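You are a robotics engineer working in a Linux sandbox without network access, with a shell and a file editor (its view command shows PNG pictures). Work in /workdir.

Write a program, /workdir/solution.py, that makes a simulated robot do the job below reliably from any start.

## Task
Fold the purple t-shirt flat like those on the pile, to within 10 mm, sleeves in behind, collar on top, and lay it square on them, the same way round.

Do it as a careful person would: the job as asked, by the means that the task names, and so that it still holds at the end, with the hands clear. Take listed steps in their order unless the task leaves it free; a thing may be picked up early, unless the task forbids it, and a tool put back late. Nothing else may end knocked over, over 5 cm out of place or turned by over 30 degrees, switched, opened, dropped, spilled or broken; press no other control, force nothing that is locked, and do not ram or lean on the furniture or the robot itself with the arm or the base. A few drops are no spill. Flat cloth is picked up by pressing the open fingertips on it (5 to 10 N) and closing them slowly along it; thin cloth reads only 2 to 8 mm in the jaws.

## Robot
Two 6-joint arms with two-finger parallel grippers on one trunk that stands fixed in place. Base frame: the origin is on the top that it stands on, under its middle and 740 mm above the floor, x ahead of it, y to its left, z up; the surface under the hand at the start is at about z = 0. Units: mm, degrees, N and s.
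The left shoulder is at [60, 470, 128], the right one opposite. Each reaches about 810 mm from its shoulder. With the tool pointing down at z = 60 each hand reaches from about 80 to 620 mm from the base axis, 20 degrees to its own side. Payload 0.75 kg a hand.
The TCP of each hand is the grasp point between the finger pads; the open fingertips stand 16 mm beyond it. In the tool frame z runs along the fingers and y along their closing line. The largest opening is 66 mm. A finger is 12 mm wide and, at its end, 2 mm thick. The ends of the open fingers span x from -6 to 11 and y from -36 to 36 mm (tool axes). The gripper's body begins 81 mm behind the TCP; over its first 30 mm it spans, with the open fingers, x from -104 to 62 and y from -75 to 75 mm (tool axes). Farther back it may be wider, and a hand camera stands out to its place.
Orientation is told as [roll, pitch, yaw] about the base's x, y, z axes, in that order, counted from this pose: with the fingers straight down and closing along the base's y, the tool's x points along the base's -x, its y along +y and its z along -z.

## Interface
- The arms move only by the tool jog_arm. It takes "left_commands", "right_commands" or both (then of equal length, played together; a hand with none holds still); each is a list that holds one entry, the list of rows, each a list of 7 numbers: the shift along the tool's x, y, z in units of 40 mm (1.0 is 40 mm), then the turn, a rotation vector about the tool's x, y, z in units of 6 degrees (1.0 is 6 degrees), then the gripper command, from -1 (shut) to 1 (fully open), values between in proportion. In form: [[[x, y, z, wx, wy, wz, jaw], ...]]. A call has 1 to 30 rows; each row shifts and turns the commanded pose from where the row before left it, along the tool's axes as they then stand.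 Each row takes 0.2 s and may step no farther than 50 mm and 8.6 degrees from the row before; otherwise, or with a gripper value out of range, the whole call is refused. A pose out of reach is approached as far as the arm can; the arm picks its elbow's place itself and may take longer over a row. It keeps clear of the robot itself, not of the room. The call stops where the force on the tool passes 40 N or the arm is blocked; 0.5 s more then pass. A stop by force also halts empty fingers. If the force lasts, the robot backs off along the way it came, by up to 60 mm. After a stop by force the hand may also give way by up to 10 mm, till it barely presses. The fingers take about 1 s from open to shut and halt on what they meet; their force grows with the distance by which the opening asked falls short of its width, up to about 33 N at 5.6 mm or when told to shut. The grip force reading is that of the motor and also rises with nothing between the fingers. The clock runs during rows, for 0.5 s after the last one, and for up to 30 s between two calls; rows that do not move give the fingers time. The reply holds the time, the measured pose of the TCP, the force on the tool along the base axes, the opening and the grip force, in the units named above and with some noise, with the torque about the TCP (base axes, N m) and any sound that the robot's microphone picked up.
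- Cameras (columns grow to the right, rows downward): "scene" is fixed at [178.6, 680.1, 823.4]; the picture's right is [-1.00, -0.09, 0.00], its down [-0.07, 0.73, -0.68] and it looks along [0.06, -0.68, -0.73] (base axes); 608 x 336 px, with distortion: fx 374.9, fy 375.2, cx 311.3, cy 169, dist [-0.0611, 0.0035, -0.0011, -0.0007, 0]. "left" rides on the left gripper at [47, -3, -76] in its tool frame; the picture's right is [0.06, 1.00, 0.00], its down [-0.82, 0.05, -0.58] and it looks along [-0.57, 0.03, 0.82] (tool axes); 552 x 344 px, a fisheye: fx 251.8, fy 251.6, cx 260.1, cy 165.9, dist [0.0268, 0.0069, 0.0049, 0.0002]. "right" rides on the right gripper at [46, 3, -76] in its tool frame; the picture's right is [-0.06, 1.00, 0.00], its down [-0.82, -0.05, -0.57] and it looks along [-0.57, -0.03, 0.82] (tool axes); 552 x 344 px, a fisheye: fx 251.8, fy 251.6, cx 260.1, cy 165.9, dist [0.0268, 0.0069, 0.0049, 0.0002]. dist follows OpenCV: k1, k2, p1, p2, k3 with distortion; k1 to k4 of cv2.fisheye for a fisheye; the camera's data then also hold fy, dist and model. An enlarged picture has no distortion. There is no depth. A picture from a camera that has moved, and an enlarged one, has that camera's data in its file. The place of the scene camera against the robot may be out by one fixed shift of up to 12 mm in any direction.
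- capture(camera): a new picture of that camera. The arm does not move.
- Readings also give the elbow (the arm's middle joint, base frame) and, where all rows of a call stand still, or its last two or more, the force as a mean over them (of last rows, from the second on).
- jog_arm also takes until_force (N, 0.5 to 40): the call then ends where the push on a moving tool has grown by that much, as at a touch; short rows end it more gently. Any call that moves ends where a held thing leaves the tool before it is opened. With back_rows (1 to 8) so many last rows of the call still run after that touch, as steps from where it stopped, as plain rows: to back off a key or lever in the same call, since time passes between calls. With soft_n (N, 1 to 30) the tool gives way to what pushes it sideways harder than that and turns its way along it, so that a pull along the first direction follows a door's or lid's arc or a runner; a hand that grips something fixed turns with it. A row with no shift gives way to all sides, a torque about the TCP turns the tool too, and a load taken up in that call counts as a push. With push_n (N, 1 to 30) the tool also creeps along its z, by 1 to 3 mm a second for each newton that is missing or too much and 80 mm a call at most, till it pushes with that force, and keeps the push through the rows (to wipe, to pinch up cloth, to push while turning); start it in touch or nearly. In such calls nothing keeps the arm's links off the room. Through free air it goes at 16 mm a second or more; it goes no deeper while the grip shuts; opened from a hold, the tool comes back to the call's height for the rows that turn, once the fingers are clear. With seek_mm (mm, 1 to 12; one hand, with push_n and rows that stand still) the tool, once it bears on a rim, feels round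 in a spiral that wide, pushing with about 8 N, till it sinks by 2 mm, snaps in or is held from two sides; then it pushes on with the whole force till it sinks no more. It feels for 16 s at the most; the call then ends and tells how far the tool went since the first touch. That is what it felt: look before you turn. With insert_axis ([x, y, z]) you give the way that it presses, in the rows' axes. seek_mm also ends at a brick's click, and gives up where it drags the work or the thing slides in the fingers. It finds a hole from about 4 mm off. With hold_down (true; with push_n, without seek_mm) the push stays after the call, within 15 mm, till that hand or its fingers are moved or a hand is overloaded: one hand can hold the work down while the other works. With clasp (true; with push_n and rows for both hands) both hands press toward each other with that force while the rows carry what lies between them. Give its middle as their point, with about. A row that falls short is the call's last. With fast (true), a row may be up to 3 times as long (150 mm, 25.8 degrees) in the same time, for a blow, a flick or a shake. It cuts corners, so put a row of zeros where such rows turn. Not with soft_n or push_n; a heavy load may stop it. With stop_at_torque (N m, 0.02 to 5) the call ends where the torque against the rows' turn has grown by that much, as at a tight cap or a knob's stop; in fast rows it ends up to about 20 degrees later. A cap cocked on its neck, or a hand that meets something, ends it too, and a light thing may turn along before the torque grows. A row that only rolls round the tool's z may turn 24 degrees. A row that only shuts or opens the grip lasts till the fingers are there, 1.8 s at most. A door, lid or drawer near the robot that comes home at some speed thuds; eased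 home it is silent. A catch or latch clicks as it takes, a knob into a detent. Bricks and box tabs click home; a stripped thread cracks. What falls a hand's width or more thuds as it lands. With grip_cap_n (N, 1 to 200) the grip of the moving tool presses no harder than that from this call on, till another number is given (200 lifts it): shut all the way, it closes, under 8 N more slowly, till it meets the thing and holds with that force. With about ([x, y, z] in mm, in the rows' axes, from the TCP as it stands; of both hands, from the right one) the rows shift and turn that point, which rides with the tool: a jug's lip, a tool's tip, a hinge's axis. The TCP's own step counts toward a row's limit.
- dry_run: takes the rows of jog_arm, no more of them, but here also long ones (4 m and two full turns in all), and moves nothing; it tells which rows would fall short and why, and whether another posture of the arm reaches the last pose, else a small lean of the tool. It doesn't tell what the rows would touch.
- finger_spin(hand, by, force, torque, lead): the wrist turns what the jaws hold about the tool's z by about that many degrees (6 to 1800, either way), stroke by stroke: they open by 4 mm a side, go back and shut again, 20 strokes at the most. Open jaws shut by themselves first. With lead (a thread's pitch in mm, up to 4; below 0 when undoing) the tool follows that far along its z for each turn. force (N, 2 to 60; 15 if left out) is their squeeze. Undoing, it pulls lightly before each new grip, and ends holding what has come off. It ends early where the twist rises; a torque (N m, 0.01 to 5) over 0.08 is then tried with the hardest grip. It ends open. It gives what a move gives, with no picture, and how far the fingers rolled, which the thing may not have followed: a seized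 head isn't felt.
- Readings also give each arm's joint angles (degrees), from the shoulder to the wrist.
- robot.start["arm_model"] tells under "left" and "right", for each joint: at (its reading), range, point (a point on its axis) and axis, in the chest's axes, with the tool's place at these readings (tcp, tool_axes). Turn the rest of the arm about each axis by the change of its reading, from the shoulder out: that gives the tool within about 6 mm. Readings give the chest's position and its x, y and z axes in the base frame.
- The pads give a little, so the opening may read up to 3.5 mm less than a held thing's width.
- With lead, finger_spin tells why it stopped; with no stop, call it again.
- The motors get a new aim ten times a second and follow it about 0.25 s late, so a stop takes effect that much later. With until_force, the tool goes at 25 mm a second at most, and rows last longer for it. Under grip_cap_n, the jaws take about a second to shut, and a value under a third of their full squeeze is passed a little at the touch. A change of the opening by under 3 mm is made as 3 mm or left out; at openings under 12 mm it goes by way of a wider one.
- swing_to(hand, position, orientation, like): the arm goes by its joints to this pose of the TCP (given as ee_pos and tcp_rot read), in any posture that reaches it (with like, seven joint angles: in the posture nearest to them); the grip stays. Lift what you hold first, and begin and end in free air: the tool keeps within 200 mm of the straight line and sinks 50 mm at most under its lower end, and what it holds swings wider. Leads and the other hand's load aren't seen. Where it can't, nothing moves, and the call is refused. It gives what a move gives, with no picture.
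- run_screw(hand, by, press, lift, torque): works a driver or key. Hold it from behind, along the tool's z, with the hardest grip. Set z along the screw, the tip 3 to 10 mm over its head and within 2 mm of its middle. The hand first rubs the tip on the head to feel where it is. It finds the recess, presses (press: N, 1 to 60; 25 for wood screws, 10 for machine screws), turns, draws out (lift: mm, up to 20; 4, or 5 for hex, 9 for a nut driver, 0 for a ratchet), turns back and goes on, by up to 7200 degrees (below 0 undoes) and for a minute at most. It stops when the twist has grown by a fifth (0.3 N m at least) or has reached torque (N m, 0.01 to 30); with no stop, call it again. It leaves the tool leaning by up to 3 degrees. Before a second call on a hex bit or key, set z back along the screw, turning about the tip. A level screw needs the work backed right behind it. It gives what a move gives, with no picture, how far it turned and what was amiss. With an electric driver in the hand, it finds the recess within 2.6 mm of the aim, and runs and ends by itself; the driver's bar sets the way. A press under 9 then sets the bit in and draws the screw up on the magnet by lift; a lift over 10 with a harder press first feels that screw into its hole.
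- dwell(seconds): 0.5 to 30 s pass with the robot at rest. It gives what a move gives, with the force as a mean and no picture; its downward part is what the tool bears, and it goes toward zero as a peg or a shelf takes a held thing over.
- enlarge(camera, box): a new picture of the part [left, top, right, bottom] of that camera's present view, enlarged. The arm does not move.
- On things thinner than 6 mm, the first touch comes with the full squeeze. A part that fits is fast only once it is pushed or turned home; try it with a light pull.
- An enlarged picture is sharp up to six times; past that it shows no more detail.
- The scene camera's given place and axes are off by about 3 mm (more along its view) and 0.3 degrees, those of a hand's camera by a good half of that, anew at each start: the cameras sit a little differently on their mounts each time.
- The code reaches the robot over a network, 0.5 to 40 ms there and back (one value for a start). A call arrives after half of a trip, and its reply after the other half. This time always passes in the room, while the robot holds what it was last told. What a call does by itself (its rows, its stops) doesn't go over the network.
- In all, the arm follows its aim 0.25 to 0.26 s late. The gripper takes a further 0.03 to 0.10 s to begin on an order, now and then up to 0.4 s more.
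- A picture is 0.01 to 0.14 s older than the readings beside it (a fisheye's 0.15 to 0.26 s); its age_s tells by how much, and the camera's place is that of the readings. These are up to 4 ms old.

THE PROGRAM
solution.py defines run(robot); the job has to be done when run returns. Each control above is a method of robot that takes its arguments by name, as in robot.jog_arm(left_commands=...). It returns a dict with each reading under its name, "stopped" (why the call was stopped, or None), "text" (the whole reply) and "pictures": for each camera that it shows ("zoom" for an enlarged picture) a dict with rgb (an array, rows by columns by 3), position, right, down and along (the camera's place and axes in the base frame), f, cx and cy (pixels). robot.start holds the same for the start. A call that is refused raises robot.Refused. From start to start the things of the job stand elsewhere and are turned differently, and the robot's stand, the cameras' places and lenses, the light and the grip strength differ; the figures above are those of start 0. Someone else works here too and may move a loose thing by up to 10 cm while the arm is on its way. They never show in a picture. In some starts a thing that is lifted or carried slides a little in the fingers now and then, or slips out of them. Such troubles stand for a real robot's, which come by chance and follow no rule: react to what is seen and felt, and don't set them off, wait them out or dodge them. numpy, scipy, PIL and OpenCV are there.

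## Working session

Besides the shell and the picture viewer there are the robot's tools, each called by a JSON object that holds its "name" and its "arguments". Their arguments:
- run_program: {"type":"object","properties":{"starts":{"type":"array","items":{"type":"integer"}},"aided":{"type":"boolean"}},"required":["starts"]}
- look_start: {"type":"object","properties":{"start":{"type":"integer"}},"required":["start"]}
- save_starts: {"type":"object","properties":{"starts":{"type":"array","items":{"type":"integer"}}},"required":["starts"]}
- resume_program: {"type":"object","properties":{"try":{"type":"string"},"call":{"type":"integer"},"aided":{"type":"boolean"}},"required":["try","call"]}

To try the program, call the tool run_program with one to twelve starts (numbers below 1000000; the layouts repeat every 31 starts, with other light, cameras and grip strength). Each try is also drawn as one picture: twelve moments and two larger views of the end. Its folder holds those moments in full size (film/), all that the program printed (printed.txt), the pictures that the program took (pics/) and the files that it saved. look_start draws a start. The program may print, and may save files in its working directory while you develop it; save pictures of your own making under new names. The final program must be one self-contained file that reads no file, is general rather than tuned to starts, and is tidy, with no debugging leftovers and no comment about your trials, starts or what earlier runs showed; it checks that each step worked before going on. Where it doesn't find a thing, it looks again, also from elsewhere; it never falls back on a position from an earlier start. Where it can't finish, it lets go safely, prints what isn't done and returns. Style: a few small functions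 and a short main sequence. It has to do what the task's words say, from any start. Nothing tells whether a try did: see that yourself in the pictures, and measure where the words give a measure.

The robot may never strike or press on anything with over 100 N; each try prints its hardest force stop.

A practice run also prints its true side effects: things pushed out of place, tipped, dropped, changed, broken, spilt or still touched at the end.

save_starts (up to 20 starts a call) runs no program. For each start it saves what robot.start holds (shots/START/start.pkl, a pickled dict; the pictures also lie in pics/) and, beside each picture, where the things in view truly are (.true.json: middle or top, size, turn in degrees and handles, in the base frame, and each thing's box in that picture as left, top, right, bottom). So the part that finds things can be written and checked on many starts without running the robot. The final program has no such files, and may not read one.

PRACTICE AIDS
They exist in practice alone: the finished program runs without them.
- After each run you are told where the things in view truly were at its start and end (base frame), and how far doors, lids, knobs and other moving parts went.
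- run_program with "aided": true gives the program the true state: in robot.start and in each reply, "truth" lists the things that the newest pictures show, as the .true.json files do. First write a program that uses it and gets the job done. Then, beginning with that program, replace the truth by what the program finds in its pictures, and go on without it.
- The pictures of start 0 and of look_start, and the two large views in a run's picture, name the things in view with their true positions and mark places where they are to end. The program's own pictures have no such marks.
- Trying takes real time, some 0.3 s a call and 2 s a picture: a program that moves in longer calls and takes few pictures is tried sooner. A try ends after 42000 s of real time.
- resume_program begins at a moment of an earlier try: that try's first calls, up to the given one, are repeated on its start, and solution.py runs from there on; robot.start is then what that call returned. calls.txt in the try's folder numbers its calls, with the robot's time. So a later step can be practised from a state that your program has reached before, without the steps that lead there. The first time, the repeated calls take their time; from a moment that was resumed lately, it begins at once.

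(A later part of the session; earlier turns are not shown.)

```bash
cd /workdir; ls; ls runs | tail -15; wc -l src/*.py; cat src/core.py
```

```text
dev
pics
runs
shots
solution.py
src
start0
008_start7
008_start8
008_start9
009_start0
009_start1
009_start12
009_start15
009_start16
009_start19
009_start2
009_start20
009_start27
009_start7
009_start8
009_start9
  448 src/core.py
   54 src/dbg.py
  166 src/hands.py
  135 src/hands_old.py
  276 src/job1.py
  318 src/job2.py
   19 src/x1.py
 1416 total
"""Unfolds a crumpled t-shirt, folds it like those on the pile and lays it on them."""
from dataclasses import dataclass

import cv2
import numpy as np
from scipy import ndimage
from scipy.optimize import least_squares
from scipy.spatial import cKDTree
from scipy.spatial.transform import Rotation

HANDS = ("left", "right")
SHOULDER = {"left": np.array([60.0, 470, 128]), "right": np.array([60.0, -470, 128])}
JOINT_LOW = np.array([-165, -98, 30, -100, 14, -165])
JOINT_HIGH = np.array([165, 65, 170, 100, 120, 165])
HAND_RIM = np.array([[x, s * y, -97] for x, y in ((-104, 0), (-104, 45), (0, 75), (62, 45), (62, 0))
                     for s in (-1, 1)], float)
FAR_LIMIT = 590
OPEN = 66
CELL = 2.0


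class Trouble(Exception):
    """A step did not work."""


# ---------------------------------------------------------------- geometry

def rot(axes, *angles):
    """Turns about moving axes in degrees, as matrices; the angles may be arrays."""
    result = np.eye(3)
    for axis, angle in zip(axes, angles):
        cross = np.cross(np.eye(3), np.eye(3)["XYZ".index(axis)])
        angle = np.radians(angle)[..., None, None]
        result = result @ (np.eye(3) + np.sin(angle) * cross + (1 - np.cos(angle)) * (cross @ cross))
    return result


def norm(v):
    return np.linalg.norm(v, axis=-1)


def bearing(v):
    return np.degrees(np.arctan2(v[..., 1], v[..., 0]))


def toward(angle):
    return np.stack([np.cos(np.radians(angle)), np.sin(np.radians(angle))], -1)


def wrap(angle, period=360):
    return (angle + period / 2) % period - period / 2


def at_height(xy, z):
    return np.concatenate([xy, np.broadcast_to(z, np.shape(xy)[:-1])[..., None]], -1)


def grid(*axes):
    return np.stack(np.meshgrid(*axes, indexing="ij"), -1).reshape(-1, len(axes)).astype(float)


@dataclass
class Frame:
    """A garment's place on the table: u runs across it to the right, v along it toward the collar."""
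    origin: np.ndarray
    angle: float

    def world(self, uv):
        return self.origin + np.asarray(uv) @ toward(np.array([self.angle - 90, self.angle]))

    def local(self, xy):
        return (xy - self.origin) @ toward(np.array([self.angle - 90, self.angle])).T


def forward(hand, joints):
    """Fingertip position and tool axes at these joint angles."""
    q = np.moveaxis(joints, -1, 0)
    upper, fore = rot("ZY", q[0], q[1]), rot("ZY", q[0], q[1] + q[2] - 90)
    axes = fore @ rot("XYX", *q[3:]) @ rot("Y", 90)
    return SHOULDER[hand] + upper @ [60, 0, 300] + 300 * fore[..., 0] + 216 * axes[..., 2], axes


def inverse(hand, tip, axes):
    """Joint angles for a fingertip pose; a stretched arm where it is out of reach."""
    wrist = tip - 216 * axes[..., 2] - SHOULDER[hand]
    span = norm(wrist)
    rise = np.degrees(np.arcsin(wrist[..., 2] / span))
    upper, fore = (np.degrees(np.arccos(np.clip((a * a + span ** 2 - b * b) / (2 * a * span), -1, 1)))
                   for a, b in ((305.94, 300), (300, 305.94)))
    rest = np.swapaxes(rot("ZY", bearing(wrist), fore - rise), -1, -2) @ axes @ rot("Y", -90)
    arm = np.stack([bearing(wrist), 78.69 - rise - upper, 11.31 + upper + fore], -1)
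    return np.concatenate([arm, Rotation.from_matrix(rest).as_euler("XYX", degrees=True)], -1)


def hand_axes(heading, tilt):
    """Tool axes with the jaws closing across `heading`, the fingers tilted along the vectors `tilt`."""
    swing = Rotation.from_rotvec(at_height(tilt[..., ::-1] * [1, -1], 0), degrees=True).as_matrix()
    return swing @ rot("Z", heading) @ np.diag([-1.0, 1, -1])


# ---------------------------------------------------------------- arms

class Arms:
    """Moves both arms along joint paths, allowing for the offsets of their joint readings."""

    def __init__(self, robot):
        self.robot, self.reply = robot, robot.start
        self.offset = {hand: np.zeros(6) for hand in HANDS}
        self.command = {hand: self.read(hand) for hand in HANDS}
        self.opening = {hand: OPEN for hand in HANDS}
        self.queue = []
        self.pile, self.pile_size, self.pile_top = None, None, 0.0

    def read(self, hand):
        axes = rot("ZYX", *self.reply[hand + "_tcp_rot"][::-1]) @ np.diag([-1.0, 1, -1])
        return inverse(hand, self.reply[hand + "_ee_pos"] + 16 * axes[:, 2], axes)

    def tip(self, hand):
        return forward(hand, self.read(hand) + self.offset[hand])[0]

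    def aim(self, hand):
        """Joint angles at the end of all that is planned."""
        return (self.queue[-1][0] if self.queue else self.command)[hand] + self.offset[hand]

    def holds(self, hand):
        return self.reply[hand + "_finger_gap"] > 0.8

    def over_pile(self, points, margin):
        return (abs(self.pile.local(points[..., :2])) < self.pile_size / 2 + margin).all(-1)

    def strain(self, hand, tip, axes, partner=None, room=0):
        """Joint angles for candidate poses, and how far each breaks a joint limit or a clearance."""
        joints = inverse(hand, tip, axes)
        wrist = tip - 216 * axes[:, :, 2]
        cost = abs(joints - np.clip(joints, JOINT_LOW, JOINT_HIGH)).sum(1)
        cost += np.maximum(0, norm(wrist - SHOULDER[hand]) - 598)
        rim = np.asarray(tip)[..., None, :] + HAND_RIM @ np.swapaxes(axes, 1, 2)
        floor = 15 + (self.pile_top * self.over_pile(rim, 15) if self.pile else 0)
        gaps = [rim[..., 2] - floor, FAR_LIMIT - rim[..., 0]]
        elbow = SHOULDER[hand] + rot("ZY", joints[:, 0], joints[:, 1]) @ [60, 0, 300]
        for part, size in ((rim, 55), (np.linspace(wrist, elbow, 4, axis=1), 100)):
            gaps.append(np.hypot(part[..., 0] + 0.31 * np.maximum(0, part[..., 2] - 100), part[..., 1]) - size - room)
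        if partner is not None:
            for part, size in ((rim, 20), (wrist[:, None], 65)):
                gaps.append((part - (tip + partner) / 2) @ (tip - partner) / norm(tip - partner) - size)
        return joints, cost + sum(np.maximum(0, -gap.min(1)) for gap in gaps)

    def plan(self, paths=None, opening=None, step=48.0, rows=1):
        """Queues rows along joint paths {hand: [joints, ...]}, while the jaws go evenly to `opening`."""
        joints, jaws = self.queue[-1] if self.queue else (self.command, self.opening)
        count = max(map(len, paths.values())) if paths else 1
        fine, cost = {}, np.full(count * 12, 1e-6)
        for hand in HANDS:
            path = [np.clip(q, JOINT_LOW, JOINT_HIGH) - self.offset[hand] for q in (paths or {}).get(hand, [])]
            path = np.array([joints[hand], *path])
            fine[hand] = ndimage.map_coordinates(
                path, grid(np.linspace(0, len(path) - 1, len(cost) + 1), range(6)).T, order=1,
                mode="nearest").reshape(-1, 6)
            tips, axes = forward(hand, fine[hand])
            turns = Rotation.from_matrix(np.swapaxes(axes[:-1], 1, 2) @ axes[1:]).magnitude()
            cost = np.max([cost, norm(np.diff(tips - 16 * axes[..., 2], axis=0)) / step, np.degrees(turns) / 8.2], 0)
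        total = np.concatenate([[0], np.cumsum(cost)])
        rows = max(rows, int(np.ceil(total[-1])))
        for part in np.arange(1, rows + 1) / rows:
            self.queue.append((
                {h: np.array([np.interp(part * total[-1], total, q) for q in fine[h].T]) for h in HANDS},
                {h: jaws[h] + part * ((opening or {}).get(h, jaws[h]) - jaws[h]) for h in HANDS}))

    def rows(self, hand, states):
        tips, axes = forward(hand, np.array([self.command[hand]] + [joints[hand] for joints, _ in states]))
        shift = np.einsum("nij,ni->nj", axes[:-1], np.diff(tips - 16 * axes[..., 2], axis=0))
        turn = Rotation.from_matrix(np.swapaxes(axes[:-1], 1, 2) @ axes[1:]).as_rotvec(degrees=True)
        jaws = np.clip([2 * opening[hand] / OPEN - 1 for _, opening in states], -1, 1)
        return np.column_stack([shift / 40, turn / 6, jaws]).tolist()

    def play(self):
        """Runs the queued rows; raises Trouble where the robot ends them early."""
        queue, self.queue = self.queue, []
        for first in range(0, len(queue), 30):
            states = queue[first:first + 30]
            moving = [h for h in HANDS if any(norm(q[h] - self.command[h]) > 1e-6 or jaws[h] != self.opening[h]
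                                              for q, jaws in states)] or HANDS
            self.reply = self.robot.jog_arm(**{hand + "_commands": [self.rows(hand, states)] for hand in moving})
            self.command, self.opening = states[-1]
            if self.reply["stopped"] or "out of reach" in self.reply["text"]:
                self.command = {h: self.read(h) if h in moving else self.command[h] for h in HANDS}
                raise Trouble(self.reply["stopped"] or "a pose was out of reach")

    def resting(self, hand):
        side = np.sign(SHOULDER[hand][1])
        return np.array([10 * side, -25, 100, 0, 100, 0])


# ---------------------------------------------------------------- cameras

@dataclass
class Picture:
    hand: str
    joints: np.ndarray
    rgb: np.ndarray


class Eyes:
    """The two hand cameras: choosing views, calibrating the joint offsets, mapping the table."""

    def __init__(self, arms):
        self.arms, self.lens, self.mount = arms, {}, {}
        self.random = np.random.default_rng(0)
        for hand in HANDS:
            self.lens[hand] = lens = arms.robot.start["pictures"][hand]
            tip, axes = forward(hand, arms.read(hand))
            self.mount[hand] = (axes.T @ (lens["position"] - tip),
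                                axes.T @ np.column_stack([lens["right"], lens["down"], lens["along"]]))

    def camera(self, hand, joints):
        tip, axes = forward(hand, joints)
        return tip + axes @ self.mount[hand][0], axes @ self.mount[hand][1]

    def project(self, hand, joints, points, margin=0):
        """Pixels of points, and how well each is seen from above (0 where the fingers hide it)."""
        lens, (place, axes) = self.lens[hand], self.camera(hand, joints)
        sight = points - place[..., None, :]
        local = sight @ axes
        off_axis = norm(local[..., :2]) + 1e-9
        angle = np.arctan2(off_axis, local[..., 2])
        radius = angle * np.polyval([*lens["dist"][::-1], 1], angle ** 2)
        shift = local[..., :2] * (radius / off_axis)[..., None] * [lens["f"], lens["fy"]]
        pixels = shift + [lens["cx"], lens["cy"]]
        across, down = abs(shift[..., 0]), shift[..., 1]
        clear = ((down < 0.28 * np.clip(across - 90, 0, 130) - 66 - margin)
                 | (across < 0.24 * np.maximum(0, down + 35) + 68 - margin))
        clear &= (norm(shift) < 255 - margin) & (abs(pixels[..., 1] - 171.5) < 169 - margin)
        return pixels, clear * (-sight[..., 2] / norm(sight)).clip(0) ** 2 / norm(sight)

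    def views(self, hand, target, heights, count=3000):
        """Random safe joint angles at which the hand's camera looks toward `target`."""
        draw = lambda low, high: self.random.uniform(low, high, count)
        place, turn = self.mount[hand]
        spread = 0.45 * heights[1] + max(0, norm(target[:2] - SHOULDER[hand][:2]) - 500)
        camera = target + at_height(toward(draw(0, 360)) * draw(0, spread)[:, None], draw(*heights))
        sight = target - camera
        axes = rot("ZYZ", bearing(sight), np.degrees(np.arccos(sight[:, 2] / norm(sight))), draw(-180, 180))
        axes = axes @ rot("XY", draw(-32, 30), draw(-25, 25)) @ turn.T
        tips = camera - axes @ place
        joints, cost = self.arms.strain(hand, tips, axes, room=55)
        return joints[(cost == 0) & (tips[:, 2] > self.arms.pile_top + 110) & (joints[:, 2] > 38) & (joints[:, 2] < 135)]

    def take(self, hand, views):
        """Pictures from these views, with the other arm out of the way."""
        pictures = []
        for joints in sorted(views, key=lambda q: q[5] * np.sign(views[0][5] - self.arms.aim(hand)[5])):
            self.arms.plan({h: [joints if h == hand else self.arms.resting(h)] for h in HANDS}, {hand: OPEN})
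            self.arms.plan(rows=2)
            try:
                self.arms.play()
            except (Trouble, self.arms.robot.Refused) as trouble:
                print("A view was left out:", trouble)
                continue
            rgb = self.arms.robot.capture(camera=hand)["pictures"][hand]["rgb"]
            pictures.append(Picture(hand, self.arms.read(hand), rgb))
        return pictures

    def cover(self, hand, points, heights, most=4):
        """Pictures that together show `points` from as nearly above as the arm allows."""
        views = self.views(hand, points.mean(0), heights)
        quality = self.project(hand, views, points, margin=6)[1]
        quality = np.sqrt(quality / quality.max())
        quality[quality < 0.5 * quality.max(0)] = 0
        chosen, have = [], np.zeros(len(points))
        while len(chosen) < most and (not chosen or (have[quality.max(0) > 0] == 0).any()):
            travel = abs(views - (chosen[-1] if chosen else self.arms.aim(hand))).max(1)
            best = np.argmax(np.maximum(quality - have, 0).sum(1) * (1 - travel / 1500))
            chosen.append(views[best])
            have = np.maximum(have, quality[best])
        return self.take(hand, chosen)

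    def chart(self, pictures, low, high, height):
        """The pictures laid on the level plane at `height`, without what the pile hides there."""
        shape = ((np.asarray(high) - low) / CELL).astype(int)
        points = at_height(low + CELL * grid(range(shape[0]), range(shape[1])), height)
        rgb, best = np.zeros((*shape, 3), np.uint8), np.zeros(shape)
        for picture in pictures:
            joints = picture.joints + self.arms.offset[picture.hand]
            pixels, quality = self.project(picture.hand, joints, points)
            if self.arms.pile and height < self.arms.pile_top / 2:
                camera = self.camera(picture.hand, joints)[0]
                for part in np.linspace(0, self.arms.pile_top / camera[2], 4):
                    quality[self.arms.over_pile(points + part * (camera - points), 9)] = 0
            better = quality.reshape(shape) > best
            laid = cv2.remap(picture.rgb, pixels.reshape(*shape, 2).astype(np.float32), None, cv2.INTER_LINEAR)
            rgb[better], best[better] = laid[better], quality.reshape(shape)[better]
        return Chart(np.asarray(low), rgb, best > 0)

    def sight_print(self, hand, mark):
        """Joint angles and pixels of the print's marks, from a variety of wrist postures."""
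        views = self.views(hand, mark, (260, 540), 12000)
        ring = mark + at_height(85 * toward(np.arange(0, 360, 45)), 0)
        pixels, quality = self.project(hand, views, ring, margin=12)
        good = quality.min(1) > 0.45 * quality.min(1).max()
        views, traits = views[good], np.column_stack([views[good], pixels[good].mean(1) / 3])
        chosen = [0]
        while len(chosen) < 10:
            chosen.append(np.argmax(cKDTree(traits[chosen]).query(traits)[0]))
        found = [(picture.joints, self.chart([picture], mark[:2] - 200, mark[:2] + 200, mark[2]).marks())
                 for picture in self.take(hand, views[chosen])]
        return [(joints, self.project(hand, joints + self.arms.offset[hand], at_height(marks, mark[2]))[0])
                for joints, marks in found if marks is not None]

    def calibrate(self, mark):
        """Fits joint offsets and camera mounts to views of the print near `mark`; gives its height."""
        sightings = {hand: self.sight_print(hand, mark) for hand in HANDS}
        if min(map(len, sightings.values())) < 5:
            raise Trouble("the print on the pile was not seen often enough")
        spread = np.tile([1.2, 0.5, 0.5, 4, 4, 4, 0.2, 0.2, 0.2, 1, 1, 1], 2)
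        mounts = dict(self.mount)

        def misfit(x):
            errors = []
            for hand, values in zip(HANDS, (x[9:] * spread).reshape(2, 12)):
                self.arms.offset[hand] = values[:6]
                self.mount[hand] = mounts[hand][0] + values[9:], mounts[hand][1] @ rot("XYZ", *values[6:9])
                joints, pixels = map(np.array, zip(*sightings[hand]))
                errors += [self.project(hand, joints + values[:6], x[:9].reshape(3, 3))[0] - pixels]
            return np.append(np.concatenate(errors) / 0.6, x[9:])

        rough = least_squares(misfit, np.append(np.tile(mark, 3), np.zeros(24)))
        fit = least_squares(misfit, rough.x, loss="soft_l1")
        if np.percentile(abs(misfit(fit.x)[:-24]), 85) > 3.5:
            self.arms.offset, self.mount = {hand: np.zeros(6) for hand in HANDS}, mounts
            raise Trouble("the views of the pile do not agree")
        print("CAL", list(map(len, sightings.values())), np.percentile(abs(fit.fun[:-24]), 85).round(2), fit.x[:9], self.arms.offset)  # DBG
        return fit.x[:9].reshape(3, 3).mean(0)


@dataclass
class Chart:
    """A top view of the table; rows run along x, columns along y."""
    corner: np.ndarray
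    rgb: np.ndarray
    seen: np.ndarray

    def __post_init__(self):
        red, green, blue = np.moveaxis(cv2.GaussianBlur(self.rgb.astype(np.float32), (0, 0), 0.7), -1, 0)
        total = red + green + blue + 20
        self.green = green
        self.purple = self.seen & (blue - green > 0.04 * total) & (red - green > 0.02 * total)
        self.cloth = ndimage.binary_fill_holes(self.purple)
        self.yellow = self.seen & self.cloth & (green - blue > 0.07 * total)
        self.xy = self.corner + CELL * np.stack(np.indices(self.seen.shape), -1)

    def at(self, layer, points):
        cells = np.moveaxis(points - self.corner, -1, 0) / CELL
        return ndimage.map_coordinates(layer.astype(np.float32), cells, order=0)

    def note(self):
        """Middle of the largest yellow print on purple cloth, or None."""
        spot = self.yellow & largest(ndimage.binary_dilation(self.yellow, iterations=4))
        return self.xy[spot].mean(0) if spot.sum() > 80 else None

    def marks(self):
        """The note's middle and a point in the left and the right half of the lettering, or None."""
        note = self.note()
        if note is None:
            return None
        top = ndimage.binary_fill_holes(ndimage.binary_closing(self.purple, iterations=6))
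        top = ndimage.binary_erosion(top, iterations=2) & (norm(self.xy - note) < 125)
        ink = top * np.maximum(0, self.green / np.median(self.green[top]) - 1.4)
        yellow = ndimage.binary_propagation(self.yellow & (ink > 0), mask=ink > 0.1)
        white = largest(ndimage.binary_dilation((ink > 0.3) & ~yellow, iterations=2))
        if min(yellow.sum(), white.sum()) < 80 or not self.seen[ndimage.binary_dilation(yellow | white)].all():
            return None
        note, middle = (np.average(self.xy[part], 0, ink[part]) for part in (yellow, white))
        variance, axes = np.linalg.eigh(np.cov(self.xy[white].T, aweights=ink[white]))
        half = axes[:, 1] * np.sqrt(variance[1]) * np.sign(np.linalg.det([axes[:, 1], note - middle]))
        return np.array([note, middle - half, middle + half]) if variance[0] < 64 and 33 < norm(half) < 48 else None


def largest(mask):
    labels, _ = ndimage.label(mask)
    return labels == 1 + np.argmax(np.bincount(labels.ravel(), minlength=2)[1:])


# ---------------------------------------------------------------- the shirt

HALF_PATTERN = np.array([[157, 0], [157, 255], [195, 240], [247, 322], [157, 380], [62, 418], [53, 435], [22, 425]], float)
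PATTERN = np.concatenate([HALF_PATTERN, HALF_PATTERN[::-1] * [-1, 1]])


def trace(polygon, spacing):
    """Evenly spaced points round a counter-clockwise polygon, and the bearings of its outward normals."""
    closed = np.vstack([polygon, polygon[:1]])
    along = np.concatenate([[0], np.cumsum(norm(np.diff(closed, axis=0)))])
    points = np.column_stack([np.interp(np.arange(0, along[-1], spacing), along, c) for c in closed.T])
    return points, bearing(np.roll(points, -1, 0) - np.roll(points, 1, 0)) - 90


OUTLINE, OUTLINE_NORMALS = trace(PATTERN, 6)
NECK = OUTLINE[:, 1] > 412
SHOULDERS = (OUTLINE[:, 1] > 385) & ~NECK
HEM = OUTLINE[:, 1] < 1
SIDES = (OUTLINE[:, 1] < 220) & ~HEM


class Shirt:
    """The shirt as one chart shows it: its edge, and the place where its pattern fits that best."""

    def __init__(self, chart):
        self.chart, self.mask = chart, largest(ndimage.binary_opening(chart.cloth))
        if self.mask.sum() * CELL ** 2 < 8000:
            raise Trouble("the shirt is not in view")
        self.points = chart.xy[self.mask]
        contour = cv2.findContours(self.mask.astype(np.uint8), cv2.RETR_EXTERNAL, cv2.CHAIN_APPROX_NONE)[0][0]
        edge = ndimage.gaussian_filter1d(chart.corner + CELL * contour[:, 0, ::-1], 1.2, axis=0, mode="wrap")
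        self.edge, self.normals = trace(edge, 4)
        self.tree = cKDTree(self.edge)
        self.frame, self.fits = max((self.refine(frame) for frame in self.guesses()),
                                    key=lambda found: (found[1] * (1 + NECK)).sum())

    def guesses(self):
        peaks = []
        for angle in range(0, 360, 3):
            own, seen = np.nonzero(abs(wrap(OUTLINE_NORMALS[:, None] + angle - 90 - self.normals)) < 20)
            origins = self.edge[seen] - Frame(np.zeros(2), angle).world(OUTLINE)[own]
            votes, *bins = np.histogram2d(*origins.T, [np.arange(-900, 1300, 8)] * 2, weights=1.0 + NECK[own])
            votes = cv2.GaussianBlur(votes, (3, 3), 0.8)
            cell = np.unravel_index(votes.argmax(), votes.shape)
            peaks.append((votes.max(), Frame(bins[0][list(cell)] + 4.0, angle)))
        return [frame for _, frame in sorted(peaks, key=lambda peak: -peak[0])[:12]]

    def refine(self, frame):
        for reach in (14, 12, 10, 8, 8, 8):
            points = frame.world(OUTLINE)
            distance, near = self.tree.query(points)
            fits = (distance < reach) & (abs(wrap(OUTLINE_NORMALS + frame.angle - 90 - self.normals[near])) < 40)
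            normal, arm = toward(self.normals[near][fits]), (points - frame.origin)[fits] / 300
            slope = np.column_stack([normal, arm[:, 0] * normal[:, 1] - arm[:, 1] * normal[:, 0]])
            error = ((self.edge[near] - points)[fits] * normal).sum(1)
            step = np.linalg.solve(slope.T @ slope + 0.2 * np.eye(3), slope.T @ error)
            frame = Frame(frame.origin + step[:2], frame.angle + np.degrees(step[2] / 300))
        return frame, fits

    def fit(self, part, side=0):
        """The share of that part of the pattern (on that side) which lies on the edge."""
        return self.fits[part & (OUTLINE[:, 0] * side >= 0)].mean()

    def face_up(self):
        chest = abs(self.frame.local(self.chart.xy[self.chart.yellow & self.mask]) - [0, 318]) < 45
        return chest.all(1).sum() > 100
```

```bash
cd /workdir; cat src/hands.py; cat src/dbg.py; cat src/build.sh
```

```text
# ---------------------------------------------------------------- handling cloth

@dataclass
class Move:
    """One hand pinches at `grip`, closing along the bearing `line`, and follows `path`.

    The rows of the path are x, y, z and the turn about the upright. With `anchored`, one finger
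    stays at `grip` and the other comes to it from along `line`.
    """
    grip: np.ndarray
    line: float
    path: np.ndarray
    opening: float = 42
    anchored: bool = True
    slack: float = 0.3
    lean: tuple = (0, 0)
    level: float = 0


def spaced(path):
    """The path without its first point, cut into short steps; its fourth column is an angle."""
    path = np.array(path, float)
    counts = np.ceil(norm(np.diff(path[:, :4], axis=0) * [1, 1, 1, 4]) / 70 + 1e-6).astype(int)
    return np.concatenate([np.linspace(a, b, n + 1)[1:] for a, b, n in zip(path, path[1:], counts)])


class Hands:
    """Pinches cloth, carries it and lets it go."""
    PINCHES = grid(range(-60, 61, 6), range(-42, 49, 3), (-8, 0, 8))
    CARRIES = grid((-60, -25, 0, 25, 60), range(-104, 105, 8), range(-104, 105, 8))

    def __init__(self, arms):
        self.arms, self.heading = arms, {}

    def pinch_pose(self, hand, move, heading, partner):
        """The best heading near `heading` and its tool axes for this pinch, and what they cost."""
        turn, tilt, cant = self.PINCHES.T
        axes = hand_axes(heading + turn, tilt[:, None] * toward(heading + turn) + cant[:, None] * toward(heading + turn + 90))
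        cost = abs(turn) / move.slack + 0.7 * abs(tilt) + 3 * abs(cant)
        middle = move.grip + move.anchored * move.opening / 2 * toward(move.line)
        for point in (at_height(move.grip, move.level - 7), at_height(middle, move.level + 35)):
            joints, strain = self.arms.strain(hand, point, axes, None if partner is None else point + partner)
            cost += 20 * strain + np.maximum(0, 45 - joints[:, 2]) + 0.03 * abs(joints[:, 5])
        best = cost.argmin()
        return heading + turn[best], axes[best], cost[best]

    def trail(self, hand, joints, heading, path, lean=(0, 0), partners=None):
        """Joint angles along a path, as upright (or at last as leaning) as the arm allows, and their cost."""
        turn, tilt = self.CARRIES[:, 0], self.CARRIES[:, 1:]
        trail, total = [joints], 0
        for index, point in enumerate(path):
            axes = hand_axes(heading + point[3] + turn, tilt)
            options, strain = self.arms.strain(hand, point[:3], axes, None if partners is None else partners[index, :3])
            cost = norm(tilt - np.multiply(lean, (index + 1) / len(path))) + 2 * abs(turn) + 20 * strain
            cost += np.maximum(0, 45 - options[:, 2])
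            best = np.argmin(cost + 0.004 * ((options - trail[-1]) ** 2).sum(1))
            total += cost[best] / len(path) + 20 * strain[best] + 0.0004 * ((options[best] - trail[-1]) ** 2).sum()
            trail.append(options[best])
        return trail[1:], total

    def prepare(self, moves):
        """For each hand the pinch (middle, tool axes), the path's joint angles and its last heading; and the cost of all."""
        plans, total = {}, 0
        for hand, move in moves.items():
            other = next((moves[h] for h in moves if h != hand), None)
            options = []
            for side in (-90, 90):
                heading, axes, cost = self.pinch_pose(hand, move, move.line + side, other and at_height(other.grip - move.grip, 0))
                middle = move.grip + move.anchored * move.opening / 2 * toward(heading - side)
                trail, more = self.trail(hand, inverse(hand, at_height(move.grip, move.level), axes), move.line + side,
                                         move.path, move.lean, other and other.path)
                options.append((cost + more, middle, axes, trail, move.line + side + move.path[-1][3]))
            cost, *plans[hand] = min(options, key=lambda option: option[0])
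            total += cost
        return plans, total

    def touch(self, choices):
        """Sets the open fingertips on the cloth for the cheapest of these sets of moves {hand: Move}.

        Gives those moves, their plans, and for each hand a function from a place to joint angles that press there.
        """
        (plans, cost), moves = min(((self.prepare(moves), moves) for moves in choices), key=lambda option: option[0][1])
        print("touch", round(cost), {h: (m.grip.round(), round(m.line), np.round(m.path[-1]), plans[h][2][-1].round()) for h, m in moves.items()})  # DBG
        if cost > 900:
            raise Trouble("the cloth is out of reach")
        arms = self.arms
        pose = lambda hand, xy, z: inverse(hand, at_height(xy, z), plans[hand][1])
        hover = {h: pose(h, plans[h][0], moves[h].level + 35) for h in moves}
        centre = np.mean([move.grip for move in moves.values()], 0)
        apart = {h: 60 * (moves[h].grip - centre) / (1 + norm(moves[h].grip - centre)) for h in moves}
        arms.plan({h: [self.shifted(h, hover[h], [*apart[h], 110]) if h in moves else arms.resting(h)] for h in HANDS},
                  {h: moves[h].opening for h in moves})
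        arms.plan({h: [self.shifted(h, hover[h], [0, 0, 50])] for h in moves})
        arms.plan({h: [hover[h]] for h in moves}, step=30)
        arms.play()
        lag = {h: arms.command[h] - arms.read(h) for h in moves}
        arms.plan({h: [pose(h, plans[h][0], moves[h].level + 3) + lag[h]] for h in moves}, step=12)
        try:
            arms.play()
        except Trouble as trouble:
            print("The cloth is thick here:", trouble)
        print("lag", {h: (arms.tip(h) - at_height(plans[h][0], moves[h].level + 3)).round(1) for h in moves})  # DBG
        depth = {h: max(moves[h].level, arms.tip(h)[2] - 6) - norm(moves[h].grip - SHOULDER[h][:2]) / 70 for h in moves}
        return moves, plans, lambda hand, xy, ease=0: pose(hand, xy, depth[hand] + ease) + lag[hand]

    def carry(self, *choices):
        """Makes the cheapest of these sets of moves {hand: Move}; gives the one that it made."""
        arms = self.arms
        moves, plans, pressing = self.touch(choices)
        arms.plan({h: [pressing(h, plans[h][0])] for h in moves})
        anchored = any(move.anchored for move in moves.values())
        arms.plan({h: [pressing(h, moves[h].grip)] for h in moves}, dict.fromkeys(moves, 0), rows=6 if anchored else 1)
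        arms.plan(rows=1)
        arms.play()
        snap("pinch", *moves)  # DBG
        self.check(moves)
        self.heading = {h: plans[h][3] for h in moves}
        arms.plan({h: plans[h][2] for h in moves})
        arms.play()
        self.check(moves)
        return moves

    def wipe(self, *choices):
        """Draws the cloth under the fingertips along to the end of the move's path."""
        moves, plans, pressing = self.touch(choices)
        self.arms.plan({h: [pressing(h, plans[h][0], V["ease"])] for h in moves})
        self.arms.plan({h: [pressing(h, xy, V["ease"]) for xy in moves[h].path[:, :2]] for h in moves}, step=12)
        self.arms.play()  # DBG
        snap("wiped", *moves)  # DBG
        self.rise(moves)

    def shifted(self, hand, joints, shift):
        tip, axes = forward(hand, joints)
        lean = np.degrees(np.arccos(-axes[2, 2])) * toward(bearing(axes[:, 2]))
        heading = bearing((hand_axes(0, lean).T @ axes)[:, 1] * [-1, 1, 1]) - 90
        return self.trail(hand, joints, heading, [np.append(tip + shift, 0)], lean)[0][0]

    def check(self, hands):
        if not all(self.arms.holds(hand) for hand in hands):
            raise Trouble("the cloth is not in the jaws")

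    def follow(self, paths, step=48):
        """Carries what is held on along these paths {hand: rows of x, y, z, turn}."""
        partner = lambda hand: next((paths[h] for h in paths if h != hand), None)
        self.arms.plan({h: self.trail(h, self.arms.aim(h), self.heading[h], paths[h], partners=partner(h))[0] for h in paths}, step=step)
        self.arms.play()
        self.check(paths)

    def release(self, hands, direction, stroke=0, exact=False):
        """Opens the jaws toward that bearing, strokes the cloth flat by that much and rises."""
        arms = self.arms
        snap("held", *hands)  # DBG
        if exact:
            arms.plan({h: [arms.aim(h) + arms.command[h] - arms.read(h)] for h in hands}, rows=2)
        poses = {h: forward(h, arms.aim(h)) for h in hands}
        for shift, rows in ((13, 3), (14 + stroke, 1)):
            arms.plan({h: [inverse(h, tip + at_height(shift * toward(direction), 0), axes)] for h, (tip, axes) in poses.items()},
                      dict.fromkeys(hands, 30), step=20, rows=rows)
        self.rise(hands)

    def rise(self, hands):
        for height in (45, 80):
            self.arms.plan({h: [self.shifted(h, self.arms.aim(h), [0, 0, height])] for h in hands})
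        self.arms.play()

# ================================================================ development only
import sys as _sys, os as _os, time as _time, pickle as _pickle, traceback as _tb
np.set_printoptions(precision=1, suppress=True, linewidth=200)
class Spy:
    def __init__(s, robot):
        s.robot, s.start, s.Refused = robot, robot.start, robot.Refused
        s.n, s.t, s.truth, s.charts, s.arms = 0, robot.start['time'], robot.start.get('truth'), 0, None
    def thing(s, name):
        c = [t for t in s.truth or [] if name in t['name']]
        return max(c, key=lambda t: t['centre'][2]) if c else None
    def __getattr__(s, name):
        def call(**k):
            t = _time.time(); r = getattr(s.robot, name)(**k); s.n += 1
            if r.get('truth'):
                new = {x['name'] for x in r['truth']}
                s.truth = r['truth'] + [x for x in s.truth or [] if x['name'] not in new]
            if name == 'jog_arm':
                who = '<'.join(f.name for f in _tb.extract_stack()[-3:-7:-1] if f.name not in ('run', 'job'))
                msg = f"#{s.n} {who} t={r['time']:.1f} dt={r['time']-s.t:.1f} real={_time.time()-t:.0f}"
                for h in HANDS:
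                    if h + '_commands' in k:
                        msg += f" | {h[0]} p={np.round(r[h+'_ee_pos']).astype(int).tolist()} F={np.round(r[h+'_wrist_force']).astype(int).tolist()} gap={r[h+'_finger_gap']}"
                extra = [l for l in r['text'].split('\n') if not l.startswith(('left_', 'right_', 'time', 'chest', 'stops so far', 'left joints', 'right joints'))]
                print(msg, *extra, flush=True); s.t = r['time']
            return r
        return call
SPY = None
def show(chart, name, marks=(), lines=()):
    SPY.charts += 1
    name = f'{SPY.charts:02d}_{name}'
    sh = SPY.thing('choir')
    _pickle.dump(dict(corner=chart.corner, rgb=chart.rgb, seen=chart.seen, truth=sh, pile=SPY.thing('folded'), call=SPY.n,
                      marks=[np.array(m) for m in marks], lines=[np.array(l) for l in lines]), open(f'c{name}.pkl', 'wb'))
    print(f'== chart {name} after call {SPY.n}', {k: np.round(v, 2).tolist() for k, v in (sh or {}).items() if k in ('own_corners', 'neck', 'lies_open', 'top_z')}, flush=True)
def start_no(): return int(_os.getcwd().split('start')[-1].split('_')[0])
def run(robot):
    global SPY
    out = _sys.stdout; _sys.stdout = open('log.txt', 'w', buffering=1); SPY = Spy(robot); print(_time.ctime())
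    try: job(SPY)
    except Exception: _tb.print_exc(file=_sys.stdout)
    print('END', _time.ctime()); _sys.stdout = out
def save(j):
    d = {k: v for k, v in j.__dict__.items() if k not in ('arms', 'eyes', 'hands')}
    a = {k: v for k, v in j.arms.__dict__.items() if k not in ('robot', 'reply')}
    conv = lambda x: {k: (('F', v.origin, v.angle) if isinstance(v, Frame) else v) for k, v in x.items()}
    _pickle.dump((conv(d), conv(a), j.eyes.mount), open(f's{SPY.n}.state', 'wb'))
def restore(j, path):
    d, a, j.eyes.mount = _pickle.load(open(path, 'rb'))
    conv = lambda x: {k: (Frame(*v[1:]) if isinstance(v, tuple) and v[0] == 'F' else v) for k, v in x.items()}
    j.__dict__.update(conv(d)); j.arms.__dict__.update(conv(a))
def snap(tag, *cams):
    for c in cams:
        SPY.capture(camera=c); print(f'   snap {tag} {c} {SPY.n}')
#!/bin/bash
cd /workdir/src; cat core.py "$@" dbg.py > /workdir/solution.py
```

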